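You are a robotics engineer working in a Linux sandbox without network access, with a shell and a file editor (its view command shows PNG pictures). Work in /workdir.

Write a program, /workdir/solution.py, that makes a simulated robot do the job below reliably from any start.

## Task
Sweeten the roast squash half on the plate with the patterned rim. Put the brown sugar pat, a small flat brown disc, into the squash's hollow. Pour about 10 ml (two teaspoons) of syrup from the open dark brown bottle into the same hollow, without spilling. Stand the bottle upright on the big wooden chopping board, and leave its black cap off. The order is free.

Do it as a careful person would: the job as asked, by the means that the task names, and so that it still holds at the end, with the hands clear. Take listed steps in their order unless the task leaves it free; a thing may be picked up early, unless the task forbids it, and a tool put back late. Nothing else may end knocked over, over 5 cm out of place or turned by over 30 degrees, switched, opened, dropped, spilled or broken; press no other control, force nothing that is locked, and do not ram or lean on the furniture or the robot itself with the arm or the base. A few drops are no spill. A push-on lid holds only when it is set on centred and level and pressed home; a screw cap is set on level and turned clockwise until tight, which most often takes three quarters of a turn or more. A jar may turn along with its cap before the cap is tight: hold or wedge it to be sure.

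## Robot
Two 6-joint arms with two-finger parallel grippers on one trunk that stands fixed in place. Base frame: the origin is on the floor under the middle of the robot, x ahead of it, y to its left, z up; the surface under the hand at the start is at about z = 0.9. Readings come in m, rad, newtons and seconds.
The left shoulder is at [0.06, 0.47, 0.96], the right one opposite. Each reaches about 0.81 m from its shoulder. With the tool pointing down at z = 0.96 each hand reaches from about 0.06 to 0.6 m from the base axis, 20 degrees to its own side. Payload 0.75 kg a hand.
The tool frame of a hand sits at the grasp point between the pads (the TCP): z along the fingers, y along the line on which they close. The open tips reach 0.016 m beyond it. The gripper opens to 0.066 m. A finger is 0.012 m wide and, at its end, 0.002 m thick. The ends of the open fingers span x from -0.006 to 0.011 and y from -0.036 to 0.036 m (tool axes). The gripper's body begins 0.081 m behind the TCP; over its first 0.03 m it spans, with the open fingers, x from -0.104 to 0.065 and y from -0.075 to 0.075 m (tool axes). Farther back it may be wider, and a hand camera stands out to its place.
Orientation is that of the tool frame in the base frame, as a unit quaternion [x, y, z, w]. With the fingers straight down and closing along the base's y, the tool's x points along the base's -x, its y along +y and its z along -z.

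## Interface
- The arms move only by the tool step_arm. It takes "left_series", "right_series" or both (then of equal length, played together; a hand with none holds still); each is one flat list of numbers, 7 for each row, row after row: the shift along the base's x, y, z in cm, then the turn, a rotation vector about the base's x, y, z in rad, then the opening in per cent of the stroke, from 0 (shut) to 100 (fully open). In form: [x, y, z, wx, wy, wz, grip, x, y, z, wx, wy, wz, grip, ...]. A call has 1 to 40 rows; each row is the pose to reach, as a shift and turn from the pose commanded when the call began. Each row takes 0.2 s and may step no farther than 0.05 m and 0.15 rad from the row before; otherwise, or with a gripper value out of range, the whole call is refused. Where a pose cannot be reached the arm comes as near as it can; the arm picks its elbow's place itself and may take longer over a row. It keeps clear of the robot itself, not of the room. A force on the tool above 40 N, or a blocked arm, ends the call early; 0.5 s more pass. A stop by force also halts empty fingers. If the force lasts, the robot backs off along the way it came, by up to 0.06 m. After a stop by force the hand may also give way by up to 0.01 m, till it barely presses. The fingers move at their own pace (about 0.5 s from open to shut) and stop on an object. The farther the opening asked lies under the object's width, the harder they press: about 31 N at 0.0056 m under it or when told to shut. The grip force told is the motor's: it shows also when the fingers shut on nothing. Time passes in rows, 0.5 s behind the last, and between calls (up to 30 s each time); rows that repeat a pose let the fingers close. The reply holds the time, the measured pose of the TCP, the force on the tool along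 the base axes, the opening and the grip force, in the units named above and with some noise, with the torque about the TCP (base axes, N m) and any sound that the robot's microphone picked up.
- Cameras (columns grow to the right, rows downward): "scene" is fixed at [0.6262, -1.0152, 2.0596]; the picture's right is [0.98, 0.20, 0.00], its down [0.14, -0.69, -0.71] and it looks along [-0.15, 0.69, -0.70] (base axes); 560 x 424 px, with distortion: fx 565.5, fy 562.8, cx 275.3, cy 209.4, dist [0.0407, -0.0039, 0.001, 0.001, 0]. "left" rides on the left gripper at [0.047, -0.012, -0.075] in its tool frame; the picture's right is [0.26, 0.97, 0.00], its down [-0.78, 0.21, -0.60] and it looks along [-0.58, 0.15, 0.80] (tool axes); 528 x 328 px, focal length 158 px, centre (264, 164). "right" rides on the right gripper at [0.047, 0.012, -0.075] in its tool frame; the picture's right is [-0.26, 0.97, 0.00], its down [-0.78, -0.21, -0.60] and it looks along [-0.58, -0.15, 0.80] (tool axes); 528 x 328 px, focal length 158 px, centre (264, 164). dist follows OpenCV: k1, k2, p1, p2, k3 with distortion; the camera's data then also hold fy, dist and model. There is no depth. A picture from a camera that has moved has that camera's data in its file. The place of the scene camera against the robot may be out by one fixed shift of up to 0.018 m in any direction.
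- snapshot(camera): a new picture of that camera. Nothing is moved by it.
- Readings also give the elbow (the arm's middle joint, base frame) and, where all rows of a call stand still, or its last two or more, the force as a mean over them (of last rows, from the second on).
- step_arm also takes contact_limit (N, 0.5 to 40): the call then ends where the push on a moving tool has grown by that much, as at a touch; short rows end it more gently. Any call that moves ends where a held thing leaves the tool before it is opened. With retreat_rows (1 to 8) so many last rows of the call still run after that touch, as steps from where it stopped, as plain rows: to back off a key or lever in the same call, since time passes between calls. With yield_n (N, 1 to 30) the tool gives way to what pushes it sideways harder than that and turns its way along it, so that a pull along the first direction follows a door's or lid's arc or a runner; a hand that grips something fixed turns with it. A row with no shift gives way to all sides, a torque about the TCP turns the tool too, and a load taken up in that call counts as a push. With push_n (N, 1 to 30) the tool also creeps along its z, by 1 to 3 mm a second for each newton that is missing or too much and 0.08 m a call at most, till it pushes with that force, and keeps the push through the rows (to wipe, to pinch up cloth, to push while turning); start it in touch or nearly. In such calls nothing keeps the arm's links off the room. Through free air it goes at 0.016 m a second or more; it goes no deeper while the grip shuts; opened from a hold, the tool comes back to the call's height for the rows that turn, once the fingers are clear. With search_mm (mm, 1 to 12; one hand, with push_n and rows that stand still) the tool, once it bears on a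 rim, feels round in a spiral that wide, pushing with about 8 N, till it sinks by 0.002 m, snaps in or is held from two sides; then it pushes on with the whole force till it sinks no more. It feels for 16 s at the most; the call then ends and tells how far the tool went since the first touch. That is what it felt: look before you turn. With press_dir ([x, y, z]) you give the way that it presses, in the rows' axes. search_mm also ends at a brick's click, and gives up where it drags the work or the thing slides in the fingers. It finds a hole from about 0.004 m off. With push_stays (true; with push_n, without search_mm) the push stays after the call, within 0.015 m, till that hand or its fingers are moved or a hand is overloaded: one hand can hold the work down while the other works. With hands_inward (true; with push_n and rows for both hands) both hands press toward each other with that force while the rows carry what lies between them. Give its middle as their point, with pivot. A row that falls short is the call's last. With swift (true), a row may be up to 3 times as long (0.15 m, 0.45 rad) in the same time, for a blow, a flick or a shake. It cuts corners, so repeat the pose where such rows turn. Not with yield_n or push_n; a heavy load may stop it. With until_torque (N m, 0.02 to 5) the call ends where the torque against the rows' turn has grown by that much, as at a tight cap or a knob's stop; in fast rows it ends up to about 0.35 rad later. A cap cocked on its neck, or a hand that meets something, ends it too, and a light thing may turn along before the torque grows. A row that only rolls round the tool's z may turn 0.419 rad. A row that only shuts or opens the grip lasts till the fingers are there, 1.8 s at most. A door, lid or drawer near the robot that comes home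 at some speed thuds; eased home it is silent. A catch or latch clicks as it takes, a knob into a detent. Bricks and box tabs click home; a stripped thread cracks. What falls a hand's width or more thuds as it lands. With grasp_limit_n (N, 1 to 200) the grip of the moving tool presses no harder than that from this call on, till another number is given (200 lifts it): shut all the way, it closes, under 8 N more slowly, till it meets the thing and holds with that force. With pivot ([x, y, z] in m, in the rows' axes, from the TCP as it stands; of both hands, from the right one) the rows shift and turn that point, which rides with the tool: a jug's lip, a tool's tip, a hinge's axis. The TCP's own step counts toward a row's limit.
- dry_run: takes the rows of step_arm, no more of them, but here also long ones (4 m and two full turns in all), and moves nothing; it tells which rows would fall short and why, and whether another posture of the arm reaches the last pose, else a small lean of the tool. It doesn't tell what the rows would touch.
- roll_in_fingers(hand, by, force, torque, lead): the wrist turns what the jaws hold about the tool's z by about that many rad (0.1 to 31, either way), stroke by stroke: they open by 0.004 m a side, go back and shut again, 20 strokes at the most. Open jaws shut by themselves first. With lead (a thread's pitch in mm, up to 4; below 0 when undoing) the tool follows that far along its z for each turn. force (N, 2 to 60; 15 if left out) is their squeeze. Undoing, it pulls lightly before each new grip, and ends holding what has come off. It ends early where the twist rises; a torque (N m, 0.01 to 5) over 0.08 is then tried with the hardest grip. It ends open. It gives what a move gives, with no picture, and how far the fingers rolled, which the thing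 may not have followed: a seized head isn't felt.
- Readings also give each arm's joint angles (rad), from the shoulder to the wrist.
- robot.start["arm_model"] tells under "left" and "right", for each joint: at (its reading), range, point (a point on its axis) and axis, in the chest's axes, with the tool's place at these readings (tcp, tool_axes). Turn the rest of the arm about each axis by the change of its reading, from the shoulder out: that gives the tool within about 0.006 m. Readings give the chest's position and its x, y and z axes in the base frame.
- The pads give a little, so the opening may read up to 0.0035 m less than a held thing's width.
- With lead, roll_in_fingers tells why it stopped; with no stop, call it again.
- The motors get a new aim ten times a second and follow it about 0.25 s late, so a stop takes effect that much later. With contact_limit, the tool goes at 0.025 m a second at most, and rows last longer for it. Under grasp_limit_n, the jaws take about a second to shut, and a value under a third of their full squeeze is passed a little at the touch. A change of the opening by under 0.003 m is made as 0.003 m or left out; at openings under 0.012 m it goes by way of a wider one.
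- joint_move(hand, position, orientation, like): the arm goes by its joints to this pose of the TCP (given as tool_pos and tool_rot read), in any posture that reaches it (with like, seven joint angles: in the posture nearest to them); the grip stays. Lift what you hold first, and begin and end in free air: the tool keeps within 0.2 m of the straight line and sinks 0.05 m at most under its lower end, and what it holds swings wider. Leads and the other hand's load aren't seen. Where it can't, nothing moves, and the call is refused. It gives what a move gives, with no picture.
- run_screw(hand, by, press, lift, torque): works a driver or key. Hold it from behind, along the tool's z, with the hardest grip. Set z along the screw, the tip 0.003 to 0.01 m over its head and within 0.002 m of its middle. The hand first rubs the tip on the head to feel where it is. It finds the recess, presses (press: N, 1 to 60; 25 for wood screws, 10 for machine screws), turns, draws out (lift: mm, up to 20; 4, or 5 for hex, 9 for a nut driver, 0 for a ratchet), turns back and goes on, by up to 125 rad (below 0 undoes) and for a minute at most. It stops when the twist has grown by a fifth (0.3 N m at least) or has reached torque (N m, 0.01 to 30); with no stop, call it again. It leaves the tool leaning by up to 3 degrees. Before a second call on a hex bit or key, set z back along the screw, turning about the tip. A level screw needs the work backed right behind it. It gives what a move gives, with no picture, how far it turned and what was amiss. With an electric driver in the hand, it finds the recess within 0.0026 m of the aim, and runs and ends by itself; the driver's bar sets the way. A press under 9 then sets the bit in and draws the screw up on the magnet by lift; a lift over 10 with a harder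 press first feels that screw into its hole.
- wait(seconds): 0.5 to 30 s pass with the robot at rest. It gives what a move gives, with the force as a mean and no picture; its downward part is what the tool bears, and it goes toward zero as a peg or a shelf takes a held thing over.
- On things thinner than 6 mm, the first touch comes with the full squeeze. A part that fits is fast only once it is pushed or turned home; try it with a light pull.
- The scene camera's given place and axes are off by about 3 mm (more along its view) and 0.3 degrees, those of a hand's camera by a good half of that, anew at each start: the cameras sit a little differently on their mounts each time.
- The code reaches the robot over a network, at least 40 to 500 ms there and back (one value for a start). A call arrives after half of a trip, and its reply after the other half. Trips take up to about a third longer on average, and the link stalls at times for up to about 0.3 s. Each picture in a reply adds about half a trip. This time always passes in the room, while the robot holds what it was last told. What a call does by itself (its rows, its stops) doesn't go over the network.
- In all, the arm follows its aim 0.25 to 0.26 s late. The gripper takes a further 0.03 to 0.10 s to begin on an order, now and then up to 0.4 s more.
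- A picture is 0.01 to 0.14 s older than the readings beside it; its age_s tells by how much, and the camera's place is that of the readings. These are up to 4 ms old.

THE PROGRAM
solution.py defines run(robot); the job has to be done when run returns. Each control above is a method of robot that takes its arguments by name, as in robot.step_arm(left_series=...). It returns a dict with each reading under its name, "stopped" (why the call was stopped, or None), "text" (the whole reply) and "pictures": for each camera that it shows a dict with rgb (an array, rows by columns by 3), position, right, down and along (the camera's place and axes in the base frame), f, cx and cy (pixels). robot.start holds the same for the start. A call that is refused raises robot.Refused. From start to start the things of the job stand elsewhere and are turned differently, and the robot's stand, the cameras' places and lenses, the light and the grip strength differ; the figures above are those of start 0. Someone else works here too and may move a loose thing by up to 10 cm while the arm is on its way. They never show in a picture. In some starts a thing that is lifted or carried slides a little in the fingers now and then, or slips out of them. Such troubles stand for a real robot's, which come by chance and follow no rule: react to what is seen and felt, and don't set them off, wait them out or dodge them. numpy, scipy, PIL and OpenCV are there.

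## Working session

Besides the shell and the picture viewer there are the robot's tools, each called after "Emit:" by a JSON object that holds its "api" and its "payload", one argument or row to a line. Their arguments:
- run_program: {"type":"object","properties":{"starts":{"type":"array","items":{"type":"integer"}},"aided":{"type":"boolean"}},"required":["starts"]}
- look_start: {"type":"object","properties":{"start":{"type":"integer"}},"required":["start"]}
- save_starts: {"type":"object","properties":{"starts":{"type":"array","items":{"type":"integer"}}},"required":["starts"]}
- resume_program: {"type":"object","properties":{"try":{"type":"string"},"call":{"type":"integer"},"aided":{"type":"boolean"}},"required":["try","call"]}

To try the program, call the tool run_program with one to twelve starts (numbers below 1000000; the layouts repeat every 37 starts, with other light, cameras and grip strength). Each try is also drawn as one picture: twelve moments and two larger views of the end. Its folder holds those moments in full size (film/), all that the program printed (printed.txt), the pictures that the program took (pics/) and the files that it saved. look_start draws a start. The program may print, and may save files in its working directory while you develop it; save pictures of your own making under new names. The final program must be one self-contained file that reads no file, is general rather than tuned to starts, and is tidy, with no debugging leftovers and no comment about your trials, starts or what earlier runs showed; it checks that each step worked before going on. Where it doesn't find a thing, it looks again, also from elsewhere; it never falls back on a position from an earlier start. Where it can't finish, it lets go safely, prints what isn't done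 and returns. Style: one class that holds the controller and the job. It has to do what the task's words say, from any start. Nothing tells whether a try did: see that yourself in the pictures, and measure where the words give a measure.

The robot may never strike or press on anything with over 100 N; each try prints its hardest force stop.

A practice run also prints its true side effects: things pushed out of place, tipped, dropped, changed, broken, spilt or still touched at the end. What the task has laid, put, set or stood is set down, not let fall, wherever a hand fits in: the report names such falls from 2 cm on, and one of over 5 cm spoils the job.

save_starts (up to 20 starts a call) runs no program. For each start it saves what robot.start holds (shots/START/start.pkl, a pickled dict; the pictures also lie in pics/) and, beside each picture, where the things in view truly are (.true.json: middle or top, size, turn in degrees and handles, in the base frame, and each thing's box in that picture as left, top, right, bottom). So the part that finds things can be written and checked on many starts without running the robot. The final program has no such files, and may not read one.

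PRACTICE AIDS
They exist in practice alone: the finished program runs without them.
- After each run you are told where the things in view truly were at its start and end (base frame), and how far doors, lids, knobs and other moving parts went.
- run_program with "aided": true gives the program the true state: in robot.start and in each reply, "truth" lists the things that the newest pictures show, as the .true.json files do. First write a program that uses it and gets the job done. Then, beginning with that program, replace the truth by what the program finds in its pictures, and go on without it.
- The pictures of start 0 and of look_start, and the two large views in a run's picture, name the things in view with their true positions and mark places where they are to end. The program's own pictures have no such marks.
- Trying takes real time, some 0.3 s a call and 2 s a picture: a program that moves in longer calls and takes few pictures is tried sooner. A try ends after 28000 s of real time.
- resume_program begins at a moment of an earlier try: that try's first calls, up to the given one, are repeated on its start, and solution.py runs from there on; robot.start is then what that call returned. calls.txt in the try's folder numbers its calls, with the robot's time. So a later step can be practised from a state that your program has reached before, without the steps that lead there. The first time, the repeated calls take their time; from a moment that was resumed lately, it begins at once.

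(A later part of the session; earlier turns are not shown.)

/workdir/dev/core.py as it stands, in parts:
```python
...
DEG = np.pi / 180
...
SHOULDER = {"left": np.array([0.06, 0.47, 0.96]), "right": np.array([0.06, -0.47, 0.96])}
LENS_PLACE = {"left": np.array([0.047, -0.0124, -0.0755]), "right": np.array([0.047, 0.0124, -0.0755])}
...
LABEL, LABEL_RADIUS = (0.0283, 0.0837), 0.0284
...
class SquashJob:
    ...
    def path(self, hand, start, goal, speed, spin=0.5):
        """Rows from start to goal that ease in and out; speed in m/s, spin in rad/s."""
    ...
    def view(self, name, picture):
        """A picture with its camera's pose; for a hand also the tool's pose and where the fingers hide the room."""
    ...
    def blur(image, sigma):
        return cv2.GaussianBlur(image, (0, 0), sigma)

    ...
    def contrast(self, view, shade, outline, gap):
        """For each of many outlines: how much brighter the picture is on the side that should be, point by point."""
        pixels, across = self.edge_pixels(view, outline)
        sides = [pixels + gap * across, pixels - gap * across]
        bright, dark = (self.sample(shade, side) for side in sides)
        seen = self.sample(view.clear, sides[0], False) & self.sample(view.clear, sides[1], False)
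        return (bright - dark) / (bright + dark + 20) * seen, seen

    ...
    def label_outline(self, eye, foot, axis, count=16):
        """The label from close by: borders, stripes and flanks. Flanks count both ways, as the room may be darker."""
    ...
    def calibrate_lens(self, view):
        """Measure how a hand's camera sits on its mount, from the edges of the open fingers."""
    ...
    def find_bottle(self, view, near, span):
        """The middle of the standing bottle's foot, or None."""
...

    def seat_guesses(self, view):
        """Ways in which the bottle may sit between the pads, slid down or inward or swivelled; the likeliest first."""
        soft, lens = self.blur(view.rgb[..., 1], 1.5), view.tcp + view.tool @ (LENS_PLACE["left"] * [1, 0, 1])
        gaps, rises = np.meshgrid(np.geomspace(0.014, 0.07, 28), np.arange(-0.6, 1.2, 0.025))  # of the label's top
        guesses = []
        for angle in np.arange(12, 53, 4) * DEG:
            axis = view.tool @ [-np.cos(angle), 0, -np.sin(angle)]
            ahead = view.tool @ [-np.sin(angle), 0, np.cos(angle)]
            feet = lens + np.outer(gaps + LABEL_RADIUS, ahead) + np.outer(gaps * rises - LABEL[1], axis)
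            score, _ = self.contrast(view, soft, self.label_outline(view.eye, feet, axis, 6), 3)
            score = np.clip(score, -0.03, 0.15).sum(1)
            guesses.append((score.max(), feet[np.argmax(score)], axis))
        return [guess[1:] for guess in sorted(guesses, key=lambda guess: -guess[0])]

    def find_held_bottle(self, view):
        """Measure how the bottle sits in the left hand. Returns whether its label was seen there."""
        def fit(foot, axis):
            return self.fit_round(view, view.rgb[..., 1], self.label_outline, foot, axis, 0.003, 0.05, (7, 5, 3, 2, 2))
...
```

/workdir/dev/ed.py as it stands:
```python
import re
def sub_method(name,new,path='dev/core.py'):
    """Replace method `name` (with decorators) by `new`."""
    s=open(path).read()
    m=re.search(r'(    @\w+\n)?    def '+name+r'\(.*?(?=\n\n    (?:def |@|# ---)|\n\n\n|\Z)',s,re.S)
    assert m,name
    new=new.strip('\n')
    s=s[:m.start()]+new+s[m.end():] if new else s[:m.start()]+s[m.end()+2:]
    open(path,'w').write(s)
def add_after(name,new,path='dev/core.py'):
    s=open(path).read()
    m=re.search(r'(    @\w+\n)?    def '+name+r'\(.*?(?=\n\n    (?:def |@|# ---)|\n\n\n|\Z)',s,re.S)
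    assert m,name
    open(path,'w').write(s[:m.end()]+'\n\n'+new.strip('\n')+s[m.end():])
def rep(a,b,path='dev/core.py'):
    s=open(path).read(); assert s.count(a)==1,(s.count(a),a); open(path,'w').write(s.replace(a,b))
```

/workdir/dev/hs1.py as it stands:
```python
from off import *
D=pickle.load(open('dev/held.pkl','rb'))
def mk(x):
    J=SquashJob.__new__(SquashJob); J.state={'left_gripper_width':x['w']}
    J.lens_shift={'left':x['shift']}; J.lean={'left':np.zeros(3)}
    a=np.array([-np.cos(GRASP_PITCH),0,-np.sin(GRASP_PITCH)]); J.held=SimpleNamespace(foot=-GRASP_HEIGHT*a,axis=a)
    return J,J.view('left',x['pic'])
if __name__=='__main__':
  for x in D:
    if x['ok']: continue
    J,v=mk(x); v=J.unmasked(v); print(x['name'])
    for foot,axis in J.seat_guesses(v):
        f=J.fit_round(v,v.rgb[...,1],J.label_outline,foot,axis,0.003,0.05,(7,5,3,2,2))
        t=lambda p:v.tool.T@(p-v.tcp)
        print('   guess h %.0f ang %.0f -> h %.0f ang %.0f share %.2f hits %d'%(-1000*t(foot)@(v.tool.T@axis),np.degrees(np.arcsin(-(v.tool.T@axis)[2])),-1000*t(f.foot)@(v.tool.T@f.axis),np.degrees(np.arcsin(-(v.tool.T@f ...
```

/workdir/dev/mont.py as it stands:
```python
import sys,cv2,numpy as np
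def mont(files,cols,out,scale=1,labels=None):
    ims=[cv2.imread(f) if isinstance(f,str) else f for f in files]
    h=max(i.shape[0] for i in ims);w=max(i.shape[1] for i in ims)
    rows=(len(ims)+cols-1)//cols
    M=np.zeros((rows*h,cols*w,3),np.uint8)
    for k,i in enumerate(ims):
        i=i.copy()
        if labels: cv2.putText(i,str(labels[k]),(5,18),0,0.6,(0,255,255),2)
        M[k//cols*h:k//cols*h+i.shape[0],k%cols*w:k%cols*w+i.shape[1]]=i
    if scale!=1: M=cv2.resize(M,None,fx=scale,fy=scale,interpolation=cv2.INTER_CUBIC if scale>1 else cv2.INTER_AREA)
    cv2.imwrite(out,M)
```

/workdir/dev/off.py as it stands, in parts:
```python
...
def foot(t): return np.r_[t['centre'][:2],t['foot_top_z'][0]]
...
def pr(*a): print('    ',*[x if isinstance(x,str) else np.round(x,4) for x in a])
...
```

```bash
cd /workdir && cat > dev/e44.py <<'EOF'
import sys; sys.path.insert(0,'dev')
from ed import *
sub_method('seat_guesses','''
    def seat_guesses(self, view):
        """Ways in which the bottle may sit between the pads, slid down or inward or swivelled.

        Slid far down, it shows less of its label; such seats are compared among themselves."""
        soft, lens = self.blur(view.rgb[..., 1], 1.5), view.tcp + view.tool @ (LENS_PLACE["left"] * [1, 0, 1])
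        gaps, rises = np.meshgrid(np.geomspace(0.014, 0.07, 28), np.arange(-0.6, 1.2, 0.025))  # of the label's top
        for angle in np.arange(12, 53, 4) * DEG:
            axis = view.tool @ [-np.cos(angle), 0, -np.sin(angle)]
            ahead = view.tool @ [-np.sin(angle), 0, np.cos(angle)]
            feet = lens + np.outer(gaps + LABEL_RADIUS, ahead) + np.outer(gaps * rises - LABEL[1], axis)
            score, _ = self.contrast(view, soft, self.label_outline(view.eye, feet, axis, 6), 3)
            score = np.clip(score, -0.03, 0.15).sum(1)
            slid = (view.tcp - feet) @ axis > LABEL[1]
            for kind in (slid, ~slid):
                yield feet[np.argmax(np.where(kind, score, -np.inf))], axis
''')
EOF
cat > dev/hs2.py <<'EOF'
from hs1 import *
R=[];t0=time.time()
for x in D:
    J,v=mk(x); notes=[]; J.note=lambda *a:notes.append(a); t=time.process_time(); ok=J.find_held_bottle(v); t=time.process_time()-t; h=-J.held.foot@J.held.axis
    ang=lambda H:np.degrees(np.arcsin(-H.axis[2]))
    if x['h']>0.078 or not x['ok'] or not ok or abs(h-x['h'])>0.002: print(x['name'],x['ok'],'h %.0f ang %.0f'%(x['h']*1000,ang(x['held'])),'->',ok,'h %.0f ang %.0f share %.2f hits %d  %.1fs'%(h*1000,ang(J.held),notes[0][1],notes[0][2],t))
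EOF
echo OLD; python3 dev/hs2.py; python3 dev/e44.py; echo NEW; python3 dev/hs2.py
```

```text
OLD
054_start76:77 True h 84 ang 33 -> True h 84 ang 33 share 0.77 hits 71  3.0s
055_start41:22 True h 79 ang 30 -> True h 79 ang 30 share 0.79 hits 126  3.1s
055_start41:31 True h 83 ang 28 -> True h 83 ang 29 share 0.77 hits 111  3.7s
055_start41:43 True h 95 ang 20 -> True h 94 ang 20 share 0.72 hits 82  3.3s
055_start41:55 True h 95 ang 20 -> True h 94 ang 21 share 0.72 hits 83  3.3s
055_start77:21 True h 96 ang 28 -> True h 96 ang 28 share 0.64 hits 77  3.4s
055_start77:30 True h 97 ang 29 -> True h 96 ang 31 share 0.72 hits 84  3.3s
055_start77:42 True h 97 ang 29 -> True h 97 ang 29 share 0.72 hits 82  3.4s
055_start77:54 True h 97 ang 29 -> True h 96 ang 31 share 0.73 hits 85  3.2s
059_start117:20 True h 91 ang 30 -> True h 91 ang 30 share 0.69 hits 84  3.2s
059_start118:22 True h 89 ang 32 -> True h 89 ang 32 share 0.72 hits 88  3.8s
059_start151:22 True h 90 ang 30 -> True h 90 ang 29 share 0.72 hits 94  3.7s
059_start159:20 True h 91 ang 30 -> True h 91 ang 29 share 0.71 hits 86  3.6s
062_start23:8 False h 62 ang 28 -> False h 62 ang 28 share 0.41 hits 65  3.6s
062_start23:9 True h 99 ang 31 -> True h 99 ang 31 share 0.72 hits 78  3.6s
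062_start23:10 True h 98 ang 33 -> True h 98 ang 33 share 0.73 hits 80  4.0s
062_start23:16 True h 99 ang 31 -> True h 99 ang 31 share 0.71 hits 77  3.9s
062_start23:22 True h 98 ang 32 -> True h 98 ang 32 share 0.72 hits 78  3.7s
062_start23:-2 True h 98 ang 33 -> True h 98 ang 33 share 0.67 hits 70  3.7s
063_start32:7 True h 109 ang 30 -> True h 109 ang 30 share 0.73 hits 70  3.7s
063_start32:8 False h 62 ang 28 -> False h 62 ang 28 share 0.38 hits 60  3.4s
NEW
Still running in the background as job /tmp/bash_jobs.1000/46921e9ed3e7 (pid 13084).
```

```bash
sed -n '/NEW/,$p' /tmp/bash_jobs.1000/46921e9ed3e7/stdout; cat /tmp/bash_jobs.1000/46921e9ed3e7/stderr
```

```text
NEW
054_start76:77 True h 84 ang 33 -> True h 84 ang 33 share 0.77 hits 71  5.7s
055_start41:22 True h 79 ang 30 -> True h 79 ang 30 share 0.79 hits 126  5.3s
055_start41:31 True h 83 ang 28 -> True h 83 ang 29 share 0.77 hits 111  5.4s
055_start41:43 True h 95 ang 20 -> True h 94 ang 20 share 0.72 hits 82  5.5s
055_start41:55 True h 95 ang 20 -> True h 94 ang 21 share 0.72 hits 83  5.3s
055_start77:21 True h 96 ang 28 -> True h 96 ang 28 share 0.64 hits 77  5.2s
055_start77:30 True h 97 ang 29 -> True h 96 ang 31 share 0.72 hits 84  5.6s
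055_start77:42 True h 97 ang 29 -> True h 97 ang 29 share 0.72 hits 82  5.3s
055_start77:54 True h 97 ang 29 -> True h 96 ang 31 share 0.73 hits 85  5.4s
059_start117:20 True h 91 ang 30 -> True h 91 ang 30 share 0.69 hits 84  5.3s
059_start118:22 True h 89 ang 32 -> True h 89 ang 32 share 0.72 hits 88  5.4s
059_start151:22 True h 90 ang 30 -> True h 90 ang 29 share 0.72 hits 94  5.5s
059_start159:20 True h 91 ang 30 -> True h 91 ang 29 share 0.71 hits 86  5.6s
062_start23:8 False h 62 ang 28 -> True h 101 ang 28 share 0.67 hits 73  5.1s
062_start23:9 True h 99 ang 31 -> True h 99 ang 31 share 0.72 hits 78  4.7s
062_start23:10 True h 98 ang 33 -> True h 98 ang 33 share 0.73 hits 80  5.7s
062_start23:16 True h 99 ang 31 -> True h 99 ang 31 share 0.71 hits 77  5.5s
062_start23:22 True h 98 ang 32 -> True h 98 ang 32 share 0.72 hits 78  5.2s
062_start23:-2 True h 98 ang 33 -> True h 102 ang 29 share 0.70 hits 70  5.4s
063_start32:7 True h 109 ang 30 -> True h 109 ang 30 share 0.73 hits 70  5.2s
063_start32:8 False h 62 ang 28 -> True h 111 ang 33 share 0.60 hits 60  4.9s
```

```bash
cd /workdir && cp solution.py dev/solution_v9.py && python3 dev/final.py && diff dev/solution_v9.py solution.py; cp dev/core.py dev/core_v10.py; python3 -c "print([(s,s%37) for s in (1022,1031,1035,1002,1004,1010,1011,1014,1026,999,1019,1023)])"
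```

```text
1118 lines; longest 120
608c608,610
<         """Ways in which the bottle may sit between the pads, slid down or inward or swivelled; the likeliest first."""
---
>         """Ways in which the bottle may sit between the pads, slid down or inward or swivelled.
> 
>         Slid far down, it shows less of its label; such seats are compared among themselves."""
611d612
<         guesses = []
618,619c619,621
<             guesses.append((score.max(), feet[np.argmax(score)], axis))
<         return [guess[1:] for guess in sorted(guesses, key=lambda guess: -guess[0])]
---
>             slid = (view.tcp - feet) @ axis > LABEL[1]
>             for kind in (slid, ~slid):
>                 yield feet[np.argmax(np.where(kind, score, -np.inf))], axis
[(1022, 23), (1031, 32), (1035, 36), (1002, 3), (1004, 5), (1010, 11), (1011, 12), (1014, 15), (1026, 27), (999, 0), (1019, 20), (1023, 24)]
```

Emit:
{"api": "run_program", "payload": {
  "starts": [1022,1031,1035,1002,1004,1010,1011,1014,1026,999,1019,1023],
  "aided": false
}}

```text
start 1022: the program ran to its end; ended at 203 s after 160 calls; force stops 0; side effects: none; picture: runs/064_start1022/film.png
truly, at the start (base frame, m): brown sugar pat middle [0.277, -0.345, 0.905], turned 93.0 degrees; squash top [0.41, -0.05, 0.919], turned -90.0 degrees; maple syrup bottle middle [0.38, 0.224, 0.975], turned -155.0 degrees; roast squash half middle [0.406, -0.057, 0.927], turned -90.0 degrees; butcher block board middle [0.786, 0.504, 0.919], turned 87.0 degrees; patterned plate middle [0.41, -0.05, 0.913], turned -90.0 degrees; syrup bottle cap middle [0.45, 0.3, 0.909], turned -90.0 degrees; mug middle [0.66, -0.11, 0.947], turned 110.0 degrees
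truly, at the end (base frame, m): squash top [0.408, -0.051, 0.919], turned -90.0 degrees; maple syrup bottle middle [0.734, 0.351, 1.013], turned -129.0 degrees; roast squash half middle [0.404, -0.059, 0.927], turned -90.0 degrees; butcher block board middle [0.786, 0.504, 0.919], turned 88.0 degrees; pepper mill plunger middle [0.59, 0.526, 1.13], slid to -0.0 (shut 0.0, open 0.016); pepper mill barrel middle [0.59, 0.526, 1.064], turned 87.0 degrees; mill crank middle [0.633, 0.493, 1.061], turned to 0.0 degrees (shut 0.0, open 360.0); steel pepper mill middle [0.59, 0.526, 0.982], turned 87.0 degrees; syrup bottle cap middle [0.45, 0.3, 0.909], turned -90.0 degrees; mill hatch middle [0.654, 0.5, 1.016], turned to 0.0 degrees (shut 0.0, open 40.0); chrome crank mill middle [0.65, 0.524, 0.995], turned 9.0 degrees; sign card middle [0.604, 0.369, 0.938], turned 87.0 degrees; top baking cabinet drawer middle [0.477, -0.42, 0.779], slid to 0.0 (shut 0.0, open 0.475); patterned plate middle [0.41, -0.05, 0.913], turned -90.0 degrees
truly, parts that move: pepper mill plunger slides from 0 (shut) to 16 (open) mm: -0 at the start, -0 to -0 on the way, -0 at the end; mill crank turns from 0 (shut) to 360 (open) degrees: 0 at the start, 0 to 0 on the way, 0 at the end; mill hatch turns from 0 (shut) to 40 (open) degrees: 0 at the start, 0 to 0 on the way, 0 at the end; top baking cabinet drawer slides from 0 (shut) to 475 (open) mm: 0 at the start, 0 to 0 on the way, 0 at the end; second baking cabinet drawer slides from 0 (shut) to 475 (open) mm: 0 at the start, 0 to 0 on the way, 0 at the end; dial turns from 0 (shut) to 355 (open) degrees: 0 at the start, 0 to 0 on the way, 0 at the end; kitchen scale tare button slides from 0 (shut) to 2 (open) mm: -0 at the start, -0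 to -0 on the way, -0 at the end

start 1031: the program ran to its end; ended at 226 s after 158 calls; force stops 0; side effects: none; picture: runs/064_start1031/film.png
truly, at the start (base frame, m): brown sugar pat middle [0.359, -0.393, 0.905], turned -49.0 degrees; squash top [0.41, -0.05, 0.919], turned -90.0 degrees; maple syrup bottle middle [0.482, 0.162, 0.975], turned 114.0 degrees; roast squash half middle [0.406, -0.057, 0.927], turned -90.0 degrees; butcher block board middle [0.774, 0.483, 0.919], turned -90.0 degrees; patterned plate middle [0.41, -0.05, 0.913], turned -90.0 degrees; syrup bottle cap middle [0.45, 0.3, 0.909], turned -90.0 degrees; steel vanilla cup middle [0.615, 0.232, 0.953], turned -90.0 degrees; mug middle [0.66, -0.11, 0.947], turned 110.0 degrees
truly, at the end (base frame, m): squash top [0.41, -0.05, 0.919], turned -90.0 degrees; maple syrup bottle middle [0.716, 0.502, 1.013], turned 160.0 degrees; roast squash half middle [0.406, -0.057, 0.927], turned -90.0 degrees; butcher block board middle [0.774, 0.483, 0.919], turned -90.0 degrees; syrup bottle cap middle [0.45, 0.3, 0.909], turned -90.0 degrees; spice grater middle [0.576, 0.575, 0.947], turned -93.0 degrees; cinnamon stick middle [0.603, 0.387, 0.942], turned -148.0 degrees; steel vanilla cup middle [0.615, 0.232, 0.953], turned -90.0 degrees; patterned plate middle [0.41, -0.05, 0.913], turned -90.0 degrees
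truly, parts that move: top baking cabinet drawer slides from 0 (shut) to 475 (open) mm: 0 at the start, 0 to 0 on the way, 0 at the end; second baking cabinet drawer slides from 0 (shut) to 475 (open) mm: 0 at the start, 0 to 0 on the way, 0 at the end; third baking cabinet drawer slides from 0 (shut) to 475 (open) mm: 0 at the start, 0 to 0 on the way, 0 at the end; dial turns from 0 (shut) to 355 (open) degrees: 0 at the start, 0 to 0 on the way, 0 at the end; kitchen scale tare button slides from 0 (shut) to 2 (open) mm: -0 at the start, -0 to -0 on the way, -0 at the end; mill crank turns from 0 (shut) to 360 (open) degrees: 0 at the start, 0 to 0 on the way, 0 at the end; pepper mill plunger slides from 0 (shut) to 16 (open) mm: -0 at the start, -0 to -0 on the way, -0 at the end

start 1035: the program ran to its end; ended at 214 s after 118 calls; force stops 0; side effects: none; picture: runs/064_start1035/film.png
truly, at the start (base frame, m): brown sugar pat middle [0.281, -0.313, 0.905], turned -177.0 degrees; squash top [0.41, -0.05, 0.919], turned -90.0 degrees; maple syrup bottle middle [0.38, 0.222, 0.975], turned -174.0 degrees; roast squash half middle [0.406, -0.057, 0.927], turned -90.0 degrees; butcher block board middle [0.743, 0.497, 0.919], turned -88.0 degrees; syrup bottle cap middle [0.45, 0.3, 0.909], turned -90.0 degrees; patterned plate middle [0.41, -0.05, 0.913], turned -90.0 degrees; steel vanilla cup middle [0.593, 0.24, 0.953], turned -88.0 degrees; cinnamon stick middle [0.575, 0.395, 0.942], turned -146.0 degrees; top baking cabinet drawer middle [0.477, -0.42, 0.779], slid to 0.0 (shut 0.0, open 0.475)
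truly, at the end (base frame, m): brown sugar pat middle [0.41, -0.05, 0.923], turned -161.0 degrees; squash top [0.41, -0.05, 0.919], turned -90.0 degrees; maple syrup bottle middle [0.38, 0.222, 0.975], turned -174.0 degrees; roast squash half middle [0.406, -0.057, 0.927], turned -90.0 degrees; butcher block board middle [0.743, 0.497, 0.919], turned -88.0 degrees; spice grater middle [0.542, 0.582, 0.947], turned -91.0 degrees; cinnamon stick middle [0.575, 0.395, 0.942], turned -146.0 degrees; syrup bottle cap middle [0.45, 0.3, 0.909], turned -90.0 degrees; top baking cabinet drawer middle [0.477, -0.42, 0.779], slid to 0.0 (shut 0.0, open 0.475); steel vanilla cup middle [0.593, 0.24, 0.953], turned -88.0 degrees; patterned plate middle [0.41, -0.05, 0.913], turned -90.0 degrees
truly, parts that move: top baking cabinet drawer slides from 0 (shut) to 475 (open) mm: 0 at the start, 0 to 0 on the way, 0 at the end; second baking cabinet drawer slides from 0 (shut) to 475 (open) mm: 0 at the start, 0 to 0 on the way, 0 at the end; dial turns from 0 (shut) to 355 (open) degrees: 0 at the start, 0 to 0 on the way, 0 at the end
Not done: the syrup is not poured (the bottle was lost from sight).
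Not done: the bottle does not stand on the board (the bottle was lost from sight).

start 1002: the program ran to its end; ended at 280 s after 152 calls; force stops 0; side effects: none; picture: runs/064_start1002/film.png
truly, at the start (base frame, m): brown sugar pat middle [0.259, -0.376, 0.905], turned -138.0 degrees; squash top [0.41, -0.15, 0.919], turned -90.0 degrees; maple syrup bottle middle [0.378, 0.108, 0.975], turned 90.0 degrees; roast squash half middle [0.406, -0.157, 0.927], turned -90.0 degrees; butcher block board middle [0.782, 0.398, 0.919], turned 85.0 degrees; patterned plate middle [0.41, -0.15, 0.913], turned -90.0 degrees; syrup bottle cap middle [0.45, 0.2, 0.909], turned -90.0 degrees; sign card middle [0.595, 0.271, 0.938], turned 84.0 degrees
truly, at the end (base frame, m): squash top [0.41, -0.151, 0.919], turned -91.0 degrees; maple syrup bottle middle [0.687, 0.204, 1.013], turned 119.0 degrees; roast squash half middle [0.406, -0.159, 0.927], turned -91.0 degrees; butcher block board middle [0.782, 0.398, 0.919], turned 85.0 degrees; pepper mill plunger middle [0.587, 0.428, 1.13], slid to -0.0 (shut 0.0, open 0.016); pepper mill barrel middle [0.587, 0.428, 1.064], turned 85.0 degrees; mill crank middle [0.628, 0.394, 1.061], turned to 0.0 degrees (shut 0.0, open 360.0); steel pepper mill middle [0.587, 0.428, 0.982], turned 85.0 degrees; mill hatch middle [0.65, 0.399, 1.016], turned to 0.0 degrees (shut 0.0, open 40.0); patterned plate middle [0.41, -0.15, 0.913], turned -90.0 degrees; chrome crank mill middle [0.647, 0.423, 0.995], turned 7.0 degrees; syrup bottle cap middle [0.45, 0.2, 0.909], turned -90.0 degrees; sign card middle [0.595, 0.271, 0.938], turned 84.0 degrees; cinnamon stick middle [0.613, 0.674, 0.942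], turned 79.0 degrees; cinnamon stick middle [0.631, 0.67, 0.942], turned 84.0 degrees; cinnamon stick middle [0.65, 0.665, 0.942], turned 89.0 degrees
truly, parts that move: pepper mill plunger slides from 0 (shut) to 16 (open) mm: -0 at the start, -0 to -0 on the way, -0 at the end; mill crank turns from 0 (shut) to 360 (open) degrees: 0 at the start, 0 to 0 on the way, 0 at the end; mill hatch turns from 0 (shut) to 40 (open) degrees: 0 at the start, 0 to 0 on the way, 0 at the end; top baking cabinet drawer slides from 0 (shut) to 475 (open) mm: 0 at the start, 0 to 0 on the way, 0 at the end; second baking cabinet drawer slides from 0 (shut) to 475 (open) mm: 0 at the start, 0 to 0 on the way, 0 at the end; dial turns from 0 (shut) to 355 (open) degrees: 0 at the start, 0 to 0 on the way, 0 at the end; kitchen scale tare button slides from 0 (shut) to 2 (open) mm: -0 at the start, -0 to -0 on the way, -0 at the end

start 1004: the program ran to its end; ended at 279 s after 166 calls; force stops 0; side effects: none; picture: runs/064_start1004/film.png
truly, at the start (base frame, m): brown sugar pat middle [0.446, -0.347, 0.905], turned -149.0 degrees; squash top [0.41, -0.05, 0.919], turned -90.0 degrees; maple syrup bottle middle [0.455, 0.193, 0.975], turned 116.0 degrees; roast squash half middle [0.406, -0.057, 0.927], turned -90.0 degrees; butcher block board middle [0.739, 0.483, 0.919], turned 91.0 degrees; patterned plate middle [0.41, -0.05, 0.913], turned -90.0 degrees; syrup bottle cap middle [0.45, 0.3, 0.909], turned -90.0 degrees; sign card middle [0.566, 0.338, 0.938], turned 90.0 degrees; pepper mill plunger middle [0.542, 0.493, 1.13], slid to -0.0 (shut 0.0, open 0.016); pepper mill barrel middle [0.542, 0.493, 1.064], turned 91.0 degrees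; mill crank middle [0.587, 0.463, 1.061], turned to 0.0 degrees (shut 0.0, open 360.0); steel pepper mill middle [0.542, 0.493, 0.982], turned 91.0 degrees; mug middle [0.66, -0.11, 0.947], turned 110.0 degrees; mill hatch middle [0.607, 0.471, 1.016], turned to 0.0 degrees (shut 0.0, open 40.0)
truly, at the end (base frame, m): squash top [0.41, -0.05, 0.919], turned -90.0 degrees; maple syrup bottle middle [0.69, 0.29, 1.013], turned 134.0 degrees; roast squash half middle [0.406, -0.057, 0.927], turned -90.0 degrees; butcher block board middle [0.739, 0.483, 0.919], turned 91.0 degrees; pepper mill plunger middle [0.542, 0.493, 1.13], slid to -0.0 (shut 0.0, open 0.016); pepper mill barrel middle [0.542, 0.493, 1.064], turned 91.0 degrees; mill crank middle [0.587, 0.463, 1.061], turned to 0.0 degrees (shut 0.0, open 360.0); steel pepper mill middle [0.542, 0.493, 0.982], turned 91.0 degrees; mill hatch middle [0.607, 0.471, 1.016], turned to 0.0 degrees (shut 0.0, open 40.0); chrome crank mill middle [0.602, 0.495, 0.995], turned 13.0 degrees; syrup bottle cap middle [0.45, 0.3, 0.909], turned -90.0 degrees; sign card middle [0.566, 0.338, 0.938], turned 90.0 degrees; cinnamon stick middle [0.562, 0.738, 0.942], turned 90.0 degrees; cinnamon stick middle [0.581, 0.736, 0.942], turned 95.0 degrees; patterned plate middle [0.41, -0.05, 0.913], turned -90.0 degrees
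truly, parts that move: pepper mill plunger slides from 0 (shut) to 16 (open) mm: -0 at the start, -0 to -0 on the way, -0 at the end; mill crank turns from 0 (shut) to 360 (open) degrees: 0 at the start, 0 to 0 on the way, 0 at the end; mill hatch turns from 0 (shut) to 40 (open) degrees: 0 at the start, 0 to 0 on the way, 0 at the end; top baking cabinet drawer slides from 0 (shut) to 475 (open) mm: 0 at the start, 0 to 0 on the way, 0 at the end; dial turns from 0 (shut) to 355 (open) degrees: 0 at the start, 0 to 0 on the way, 0 at the end; kitchen scale tare button slides from 0 (shut) to 2 (open) mm: -0 at the start, -0 to -0 on the way, -0 at the end

start 1010: the program ran to its end; ended at 220 s after 157 calls; force stops 0; side effects: none; picture: runs/064_start1010/film.png
truly, at the start (base frame, m): brown sugar pat middle [0.331, -0.325, 0.905], turned -87.0 degrees; squash top [0.41, -0.1, 0.919], turned -90.0 degrees; maple syrup bottle middle [0.387, 0.111, 0.975], turned -24.0 degrees; roast squash half middle [0.406, -0.107, 0.927], turned -90.0 degrees; butcher block board middle [0.809, 0.446, 0.919], turned 87.0 degrees; patterned plate middle [0.41, -0.1, 0.913], turned -90.0 degrees; syrup bottle cap middle [0.45, 0.25, 0.909], turned -90.0 degrees
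truly, at the end (base frame, m): squash top [0.41, -0.1, 0.919], turned -89.0 degrees; maple syrup bottle middle [0.711, 0.262, 1.013], turned 3.0 degrees; roast squash half middle [0.406, -0.107, 0.927], turned -89.0 degrees; butcher block board middle [0.809, 0.446, 0.919], turned 87.0 degrees; pepper mill plunger middle [0.613, 0.47, 1.13], slid to -0.0 (shut 0.0, open 0.016); pepper mill barrel middle [0.613, 0.47, 1.064], turned 87.0 degrees; mill crank middle [0.656, 0.437, 1.061], turned to 0.0 degrees (shut 0.0, open 360.0); steel pepper mill middle [0.613, 0.47, 0.982], turned 87.0 degrees; mill hatch middle [0.677, 0.443, 1.016], turned to 0.0 degrees (shut 0.0, open 40.0); syrup bottle cap middle [0.45, 0.25, 0.909], turned -90.0 degrees; chrome crank mill middle [0.673, 0.467, 0.995], turned 9.0 degrees; patterned plate middle [0.41, -0.1, 0.913], turned -90.0 degrees; sign card middle [0.626, 0.313, 0.938], turned 86.0 degrees
truly, parts that move: pepper mill plunger slides from 0 (shut) to 16 (open) mm: -0 at the start, -0 to -0 on the way, -0 at the end; mill crank turns from 0 (shut) to 360 (open) degrees: 0 at the start, 0 to 0 on the way, 0 at the end; mill hatch turns from 0 (shut) to 40 (open) degrees: 0 at the start, 0 to 0 on the way, 0 at the end; top baking cabinet drawer slides from 0 (shut) to 475 (open) mm: 0 at the start, 0 to 0 on the way, 0 at the end; second baking cabinet drawer slides from 0 (shut) to 475 (open) mm: 0 at the start, 0 to 0 on the way, 0 at the end; dial turns from 0 (shut) to 355 (open) degrees: 0 at the start, 0 to 0 on the way, 0 at the end; kitchen scale tare button slides from 0 (shut) to 2 (open) mm: -0 at the start, -0 to -0 on the way, -0 at the end

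start 1011: the program ran to its end; ended at 224 s after 185 calls; force stops 0; side effects: none; picture: runs/064_start1011/film.png
truly, at the start (base frame, m): brown sugar pat middle [0.284, -0.262, 0.905], turned 104.0 degrees; squash top [0.41, -0.05, 0.919], turned -90.0 degrees; maple syrup bottle middle [0.432, 0.229, 0.975], turned -173.0 degrees; roast squash half middle [0.406, -0.057, 0.927], turned -90.0 degrees; butcher block board middle [0.803, 0.495, 0.919], turned 4.0 degrees; patterned plate middle [0.41, -0.05, 0.913], turned -90.0 degrees; syrup bottle cap middle [0.45, 0.3, 0.909], turned -90.0 degrees; top baking cabinet drawer middle [0.477, -0.42, 0.779], slid to 0.0 (shut 0.0, open 0.475)
truly, at the end (base frame, m): squash top [0.41, -0.05, 0.919], turned -90.0 degrees; maple syrup bottle middle [0.711, 0.451, 1.013], turned -143.0 degrees; roast squash half middle [0.406, -0.057, 0.927], turned -90.0 degrees; butcher block board middle [0.803, 0.495, 0.919], turned 4.0 degrees; syrup bottle cap middle [0.45, 0.3, 0.909], turned -90.0 degrees; patterned plate middle [0.41, -0.05, 0.913], turned -90.0 degrees; sign card middle [0.649, 0.661, 0.938], turned 3.0 degrees
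truly, parts that move: top baking cabinet drawer slides from 0 (shut) to 475 (open) mm: 0 at the start, 0 to 0 on the way, 0 at the end; second baking cabinet drawer slides from 0 (shut) to 475 (open) mm: 0 at the start, 0 to 0 on the way, 0 at the end; dial turns from 0 (shut) to 355 (open) degrees: 0 at the start, 0 to 0 on the way, 0 at the end; mill crank turns from 0 (shut) to 360 (open) degrees: 0 at the start, 0 to 0 on the way, 0 at the end; mill hatch turns from 0 (shut) to 40 (open) degrees: 0 at the start, 0 to 0 on the way, 0 at the end; pepper mill plunger slides from 0 (shut) to 16 (open) mm: -0 at the start, -0 to -0 on the way, -0 at the end

start 1014: the program ran to its end; ended at 229 s after 173 calls; force stops 0; side effects: none; picture: runs/064_start1014/film.png
truly, at the start (base frame, m): brown sugar pat middle [0.318, -0.444, 0.905], turned -70.0 degrees; squash top [0.41, -0.15, 0.919], turned -90.0 degrees; maple syrup bottle middle [0.432, 0.124, 0.975], turned 66.0 degrees; roast squash half middle [0.406, -0.157, 0.927], turned -90.0 degrees; butcher block board middle [0.819, 0.409, 0.919], turned 176.0 degrees; tasting spoon middle [0.567, 0.47, 0.945], turned -91.0 degrees; whole nutmeg middle [0.557, 0.357, 0.949], turned -176.0 degrees; nutmeg dish middle [0.556, 0.346, 0.949], turned 176.0 degrees; patterned plate middle [0.41, -0.15, 0.913], turned -90.0 degrees; whole nutmeg middle [0.555, 0.334, 0.949], turned 164.0 degrees; steel vanilla cup middle [0.579, 0.585, 0.953], turned 176.0 degrees; cinnamon stick middle [0.554, 0.272, 0.942], turned -180.0 degrees; cinnamon stick middle [0.55, 0.254, 0.942], turned 175.0 degrees; cinnamon stick middle [0.546, 0.235, 0.942], turned 170.0 degrees; syrup bottle cap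 middle [0.45, 0.2, 0.909], turned -90.0 degrees; cinnamon stick middle [0.734, 0.586, 0.942], turned 118.0 degrees
truly, at the end (base frame, m): squash top [0.41, -0.15, 0.919], turned -89.0 degrees; maple syrup bottle middle [0.705, 0.463, 1.013], turned 112.0 degrees; roast squash half middle [0.406, -0.157, 0.927], turned -89.0 degrees; butcher block board middle [0.819, 0.409, 0.919], turned 176.0 degrees; tasting spoon middle [0.567, 0.47, 0.945], turned -91.0 degrees; whole nutmeg middle [0.557, 0.357, 0.949], turned -176.0 degrees; nutmeg dish middle [0.556, 0.346, 0.949], turned 176.0 degrees; whole nutmeg middle [0.555, 0.334, 0.949], turned 164.0 degrees; steel vanilla cup middle [0.579, 0.585, 0.953], turned 176.0 degrees; patterned plate middle [0.41, -0.15, 0.913], turned -90.0 degrees; cinnamon stick middle [0.554, 0.272, 0.942], turned -180.0 degrees; cinnamon stick middle [0.55, 0.254, 0.942], turned 175.0 degrees; cinnamon stick middle [0.546, 0.235, 0.942], turned 170.0 degrees; syrup bottle cap middle [0.45, 0.2, 0.909], turned -90.0 degrees; top baking cabinet drawer middle [0.477, -0.52, 0.779], slid to 0.0 (shut 0.0, open 0.475)
truly, parts that move: top baking cabinet drawer slides from 0 (shut) to 475 (open) mm: 0 at the start, 0 to 0 on the way, 0 at the end; dial turns from 0 (shut) to 355 (open) degrees: 0 at the start, 0 to 0 on the way, 0 at the end; kitchen scale tare button slides from 0 (shut) to 2 (open) mm: -0 at the start, -0 to -0 on the way, -0 at the end; pepper mill plunger slides from 0 (shut) to 16 (open) mm: -0 at the start, -0 to -0 on the way, -0 at the end; mill crank turns from 0 (shut) to 360 (open) degrees: 0 at the start, 0 to 0 on the way, 0 at the end; mill hatch turns from 0 (shut) to 40 (open) degrees: 0 at the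 start, 0 to 0 on the way, 0 at the end

start 1026: the program ran to its end; ended at 263 s after 150 calls; force stops 0; side effects: none; picture: runs/064_start1026/film.png
truly, at the start (base frame, m): brown sugar pat middle [0.436, -0.328, 0.905], turned 176.0 degrees; squash top [0.41, -0.15, 0.919], turned -90.0 degrees; maple syrup bottle middle [0.346, 0.163, 0.975], turned 130.0 degrees; roast squash half middle [0.406, -0.157, 0.927], turned -90.0 degrees; butcher block board middle [0.774, 0.383, 0.919], turned -90.0 degrees; patterned plate middle [0.41, -0.15, 0.913], turned -90.0 degrees; syrup bottle cap middle [0.45, 0.2, 0.909], turned -90.0 degrees; steel vanilla cup middle [0.615, 0.132, 0.953], turned -90.0 degrees; cinnamon stick middle [0.603, 0.287, 0.942], turned -148.0 degrees
truly, at the end (base frame, m): squash top [0.409, -0.148, 0.919], turned -87.0 degrees; maple syrup bottle middle [0.719, 0.439, 1.013], turned 177.0 degrees; roast squash half middle [0.405, -0.156, 0.927], turned -87.0 degrees; butcher block board middle [0.774, 0.383, 0.919], turned -90.0 degrees; spice grater middle [0.576, 0.475, 0.947], turned -93.0 degrees; patterned plate middle [0.41, -0.148, 0.913], turned -89.0 degrees; cinnamon stick middle [0.603, 0.287, 0.942], turned -148.0 degrees; syrup bottle cap middle [0.45, 0.2, 0.909], turned -90.0 degrees; tongs middle [0.686, -0.32, 0.915], turned 0.0 degrees
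truly, parts that move: top baking cabinet drawer slides from 0 (shut) to 475 (open) mm: 0 at the start, 0 to 0 on the way, 0 at the end; second baking cabinet drawer slides from 0 (shut) to 475 (open) mm: 0 at the start, 0 to 0 on the way, 0 at the end; toaster oven door turns from 0 (shut) to 88 (open) degrees: -0 at the start, -0 to -0 on the way, -0 at the end; dial turns from 0 (shut) to 355 (open) degrees: 0 at the start, 0 to 0 on the way, 0 at the end; kitchen scale tare button slides from 0 (shut) to 2 (open) mm: -0 at the start, -0 to -0 on the way, -0 at the end; mill crank turns from 0 (shut) to 360 (open) degrees: 0 at the start, 0 to 0 on the way, 0 at the end; pepper mill plunger slides from 0 (shut) to 16 (open) mm: -0 at the start, -0 to -0 on the way, -0 at the end; mill hatch turns from 0 (shut) to 40 (open) degrees: 0 at the start, 0 to 0 on the way, 0 at the end

start 999: the program ran to its end; ended at 219 s after 162 calls; force stops 0; side effects: none; picture: runs/064_start999/film.png
truly, at the start (base frame, m): brown sugar pat middle [0.281, -0.401, 0.905], turned -172.0 degrees; squash top [0.41, -0.1, 0.919], turned -90.0 degrees; maple syrup bottle middle [0.435, 0.129, 0.975], turned -25.0 degrees; roast squash half middle [0.406, -0.107, 0.927], turned -90.0 degrees; butcher block board middle [0.774, 0.433, 0.919], turned -90.0 degrees; patterned plate middle [0.41, -0.1, 0.913], turned -90.0 degrees; syrup bottle cap middle [0.45, 0.25, 0.909], turned -90.0 degrees; steel vanilla cup middle [0.615, 0.182, 0.953], turned -90.0 degrees
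truly, at the end (base frame, m): squash top [0.409, -0.101, 0.919], turned -89.0 degrees; maple syrup bottle middle [0.717, 0.476, 1.013], turned 19.0 degrees; roast squash half middle [0.405, -0.108, 0.927], turned -89.0 degrees; butcher block board middle [0.774, 0.433, 0.919], turned -90.0 degrees; spice grater middle [0.576, 0.525, 0.947], turned -93.0 degrees; syrup bottle cap middle [0.45, 0.25, 0.909], turned -90.0 degrees; cinnamon stick middle [0.603, 0.337, 0.942], turned -148.0 degrees; patterned plate middle [0.41, -0.1, 0.913], turned -90.0 degrees; top baking cabinet drawer middle [0.477, -0.47, 0.779], slid to 0.0 (shut 0.0, open 0.475)
truly, parts that move: top baking cabinet drawer slides from 0 (shut) to 475 (open) mm: 0 at the start, 0 to 0 on the way, 0 at the end; second baking cabinet drawer slides from 0 (shut) to 475 (open) mm: 0 at the start, 0 to 0 on the way, 0 at the end; dial turns from 0 (shut) to 355 (open) degrees: 0 at the start, 0 to 0 on the way, 0 at the end; kitchen scale tare button slides from 0 (shut) to 2 (open) mm: -0 at the start, -0 to -0 on the way, -0 at the end; mill crank turns from 0 (shut) to 360 (open) degrees: 0 at the start, 0 to 0 on the way, 0 at the end; pepper mill plunger slides from 0 (shut) to 16 (open) mm: -0 at the start, -0 to -0 on the way, -0 at the end; mill hatch turns from 0 (shut) to 40 (open) degrees: 0 at the start, 0 to 0 on the way, 0 at the end

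start 1019: the program ran to its end; ended at 213 s after 166 calls; force stops 0; side effects: none; picture: runs/064_start1019/film.png
truly, at the start (base frame, m): brown sugar pat middle [0.276, -0.338, 0.905], turned 75.0 degrees; squash top [0.41, -0.05, 0.919], turned -90.0 degrees; maple syrup bottle middle [0.387, 0.174, 0.975], turned -157.0 degrees; roast squash half middle [0.406, -0.057, 0.927], turned -90.0 degrees; butcher block board middle [0.793, 0.488, 0.919], turned -178.0 degrees; syrup bottle cap middle [0.45, 0.3, 0.909], turned -90.0 degrees; cinnamon stick middle [0.538, 0.289, 0.942], turned 176.0 degrees; cinnamon stick middle [0.54, 0.308, 0.942], turned -179.0 degrees; cinnamon stick middle [0.543, 0.327, 0.942], turned -174.0 degrees; patterned plate middle [0.41, -0.05, 0.913], turned -90.0 degrees; whole nutmeg middle [0.538, 0.388, 0.949], turned 170.0 degrees; nutmeg dish middle [0.538, 0.4, 0.949], turned -178.0 degrees; whole nutmeg middle [0.537, 0.412, 0.949], turned -170.0 degrees; top baking cabinet drawer middle [0.477, -0.42, 0.779], slid to 0.0 (shut 0.0, open 0.475); tasting spoon middle [0.537, 0.525, 0.945], turned -85.0 degrees
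truly, at the end (base frame, m): squash top [0.407, -0.05, 0.919], turned -90.0 degrees; maple syrup bottle middle [0.682, 0.512, 1.013], turned -111.0 degrees; roast squash half middle [0.403, -0.057, 0.927], turned -90.0 degrees; butcher block board middle [0.793, 0.488, 0.919], turned -178.0 degrees; whole nutmeg middle [0.537, 0.412, 0.949], turned -170.0 degrees; tasting spoon middle [0.537, 0.525, 0.945], turned -85.0 degrees; nutmeg dish middle [0.538, 0.4, 0.949], turned -178.0 degrees; whole nutmeg middle [0.538, 0.388, 0.949], turned 170.0 degrees; syrup bottle cap middle [0.45, 0.3, 0.909], turned -90.0 degrees; steel vanilla cup middle [0.537, 0.64, 0.953], turned -178.0 degrees; cinnamon stick middle [0.543, 0.327, 0.942], turned -174.0 degrees; cinnamon stick middle [0.54, 0.308, 0.942], turned -179.0 degrees; cinnamon stick middle [0.538, 0.289, 0.942], turned 176.0 degrees; patterned plate middle [0.41, -0.05, 0.913], turned -90.0 degrees
truly, parts that move: top baking cabinet drawer slides from 0 (shut) to 475 (open) mm: 0 at the start, 0 to 0 on the way, 0 at the end; dial turns from 0 (shut) to 355 (open) degrees: 0 at the start, 0 to 0 on the way, 0 at the end; pepper mill plunger slides from 0 (shut) to 16 (open) mm: -0 at the start, -0 to -0 on the way, -0 at the end; mill crank turns from 0 (shut) to 360 (open) degrees: 0 at the start, 0 to 0 on the way, 0 at the end; mill hatch turns from 0 (shut) to 40 (open) degrees: 0 at the start, 0 to 0 on the way, 0 at the end

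start 1023: the program ran to its end; ended at 204 s after 166 calls; force stops 0; side effects: none; picture: runs/064_start1023/film.png
truly, at the start (base frame, m): brown sugar pat middle [0.506, -0.373, 0.905], turned 122.0 degrees; squash top [0.41, -0.1, 0.919], turned -90.0 degrees; maple syrup bottle middle [0.372, 0.245, 0.975], turned 121.0 degrees; roast squash half middle [0.406, -0.107, 0.927], turned -90.0 degrees; butcher block board middle [0.809, 0.376, 0.919], turned 3.0 degrees; patterned plate middle [0.41, -0.1, 0.913], turned -90.0 degrees; syrup bottle cap middle [0.45, 0.25, 0.909], turned -90.0 degrees; mug middle [0.66, -0.16, 0.947], turned 110.0 degrees
truly, at the end (base frame, m): squash top [0.41, -0.1, 0.919], turned -89.0 degrees; maple syrup bottle middle [0.663, 0.361, 1.013], turned 146.0 degrees; roast squash half middle [0.406, -0.107, 0.927], turned -89.0 degrees; butcher block board middle [0.809, 0.376, 0.919], turned 3.0 degrees; syrup bottle cap middle [0.45, 0.25, 0.909], turned -90.0 degrees; patterned plate middle [0.41, -0.1, 0.913], turned -90.0 degrees; sign card middle [0.658, 0.545, 0.938], turned 2.0 degrees
truly, parts that move: top baking cabinet drawer slides from 0 (shut) to 475 (open) mm: 0 at the start, 0 to 0 on the way, 0 at the end; toaster oven door turns from 0 (shut) to 88 (open) degrees: -0 at the start, -0 to -0 on the way, -0 at the end; second baking cabinet drawer slides from 0 (shut) to 475 (open) mm: 0 at the start, 0 to 0 on the way, 0 at the end; third baking cabinet drawer slides from 0 (shut) to 475 (open) mm: 0 at the start, 0 to 0 on the way, 0 at the end; dial turns from 0 (shut) to 355 (open) degrees: 0 at the start, 0 to 0 on the way, 0 at the end; kitchen scale tare button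 slides from 0 (shut) to 2 (open) mm: -0 at the start, -0 to -0 on the way, -0 at the end; mill crank turns from 0 (shut) to 360 (open) degrees: 0 at the start, 0 to 0 on the way, 0 at the end; mill hatch turns from 0 (shut) to 40 (open) degrees: 0 at the start, 0 to 0 on the way, 0 at the end
```

```bash
cd /workdir && cat > dev/t3.py <<'EOF'
from off import *
import glob
d='runs/064_start1035'
def pic(p):
    x=json.load(open(p[:-4]+'.json')); x['rgb']=cv2.imread(p)[...,::-1].copy(); return x
P=sorted(glob.glob(d+'/pics/*.png'),key=lambda p:int(os.path.basename(p).split('_')[0]))
print(' '.join(os.path.basename(p)[:5] for p in P))
J=SquashJob.__new__(SquashJob); J.state={'left_gripper_width':0.066}
J.lens_shift={h:np.zeros(3) for h in SHOULDER}; J.lean={h:np.zeros(3) for h in SHOULDER}
J.calibrate_lens(J.view('left',pic(d+'/pics/000_left.png')))
i0=[i for i,p in enumerate(P) if 'left' in p][1]; Q=P[i0:i0+6]
fr=J.fit_round
def spy(*a):
    f=fr(*a); pr('   fit',f.foot,f.axis,f.share,f.hits); return f
J.fit_round=spy
for p in Q:
    x=pic(p); print(os.path.basename(p),x['position'],x['along'])
    if 'scene' in p: foot=J.find_bottle(J.view('scene',x),np.array([0.42,0.15,0.9]),0.35); print(' ->',foot)
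mont([cv2.imread(p) for p in Q],3,'dev/m0.png',labels=[os.path.basename(p) for p in Q],scale=1.1)
EOF
python3 dev/t3.py
```

```text
000_s 000_l 000_r 004_s 005_s 008_r 010_r 013_r 015_r 025_r 031_r 034_r 048_r 050_l 051_s 054_l 068_l 069_s 072_l 082_l 083_s 085_l 095_l 096_s 098_l 108_l 109_s 111_l 121_l 122_s 124_l 133_l 134_s 137_l
050_left.png [0.2638, 0.4585, 1.2136] [0.9787, 0.152, -0.1383]
051_scene.png [0.3159, 0.1787, 2.2177] [0.1262, -0.0683, -0.9897]
        fit [0.5858 0.2396 0.9   ] [-0.0007 -0.0002  1.    ] 0.6098 50
        fit [ 0.2192 -0.1833  0.9   ] [ 0. -0.  1.] 0.0854 7
        fit [ 0.4286 -0.1693  0.9   ] [ 0.0003 -0.0005  1.    ] 0.3171 26
        fit [0.2351 0.3146 0.9   ] [0.0003 0.0005 1.    ] 0.1341 11
        fit [ 0.4943 -0.1328  0.9   ] [-0.0005  0.0003  1.    ] 0.439 36
 -> [0.58583565 0.23957203 0.89998902]
054_left.png [0.3684, 0.3201, 1.1015] [0.9402, -0.2437, -0.2379]
068_left.png [0.2605, 0.4572, 1.219] [0.9801, 0.157, -0.1221]
069_scene.png [0.3159, 0.1787, 2.2177] [0.1262, -0.0683, -0.9897]
        fit [0.5859 0.2396 0.9   ] [-0.0008 -0.0002  1.    ] 0.6098 50
        fit [0.2351 0.3146 0.9   ] [0.0003 0.0005 1.    ] 0.1341 11
        fit [0.2688 0.4829 0.9   ] [-0.0005  0.0002  1.    ] 0.3537 29
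        fit [ 0.6978 -0.1861  0.9   ] [-0.     -0.0002  1.    ] 0.1463 12
        fit [0.5712 0.4989 0.9   ] [-0.0005 -0.      1.    ] 0.1707 14
 -> [0.58585271 0.23962795 0.89998877]
072_left.png [0.3695, 0.3231, 1.1012] [0.9399, -0.2417, -0.2412]
```

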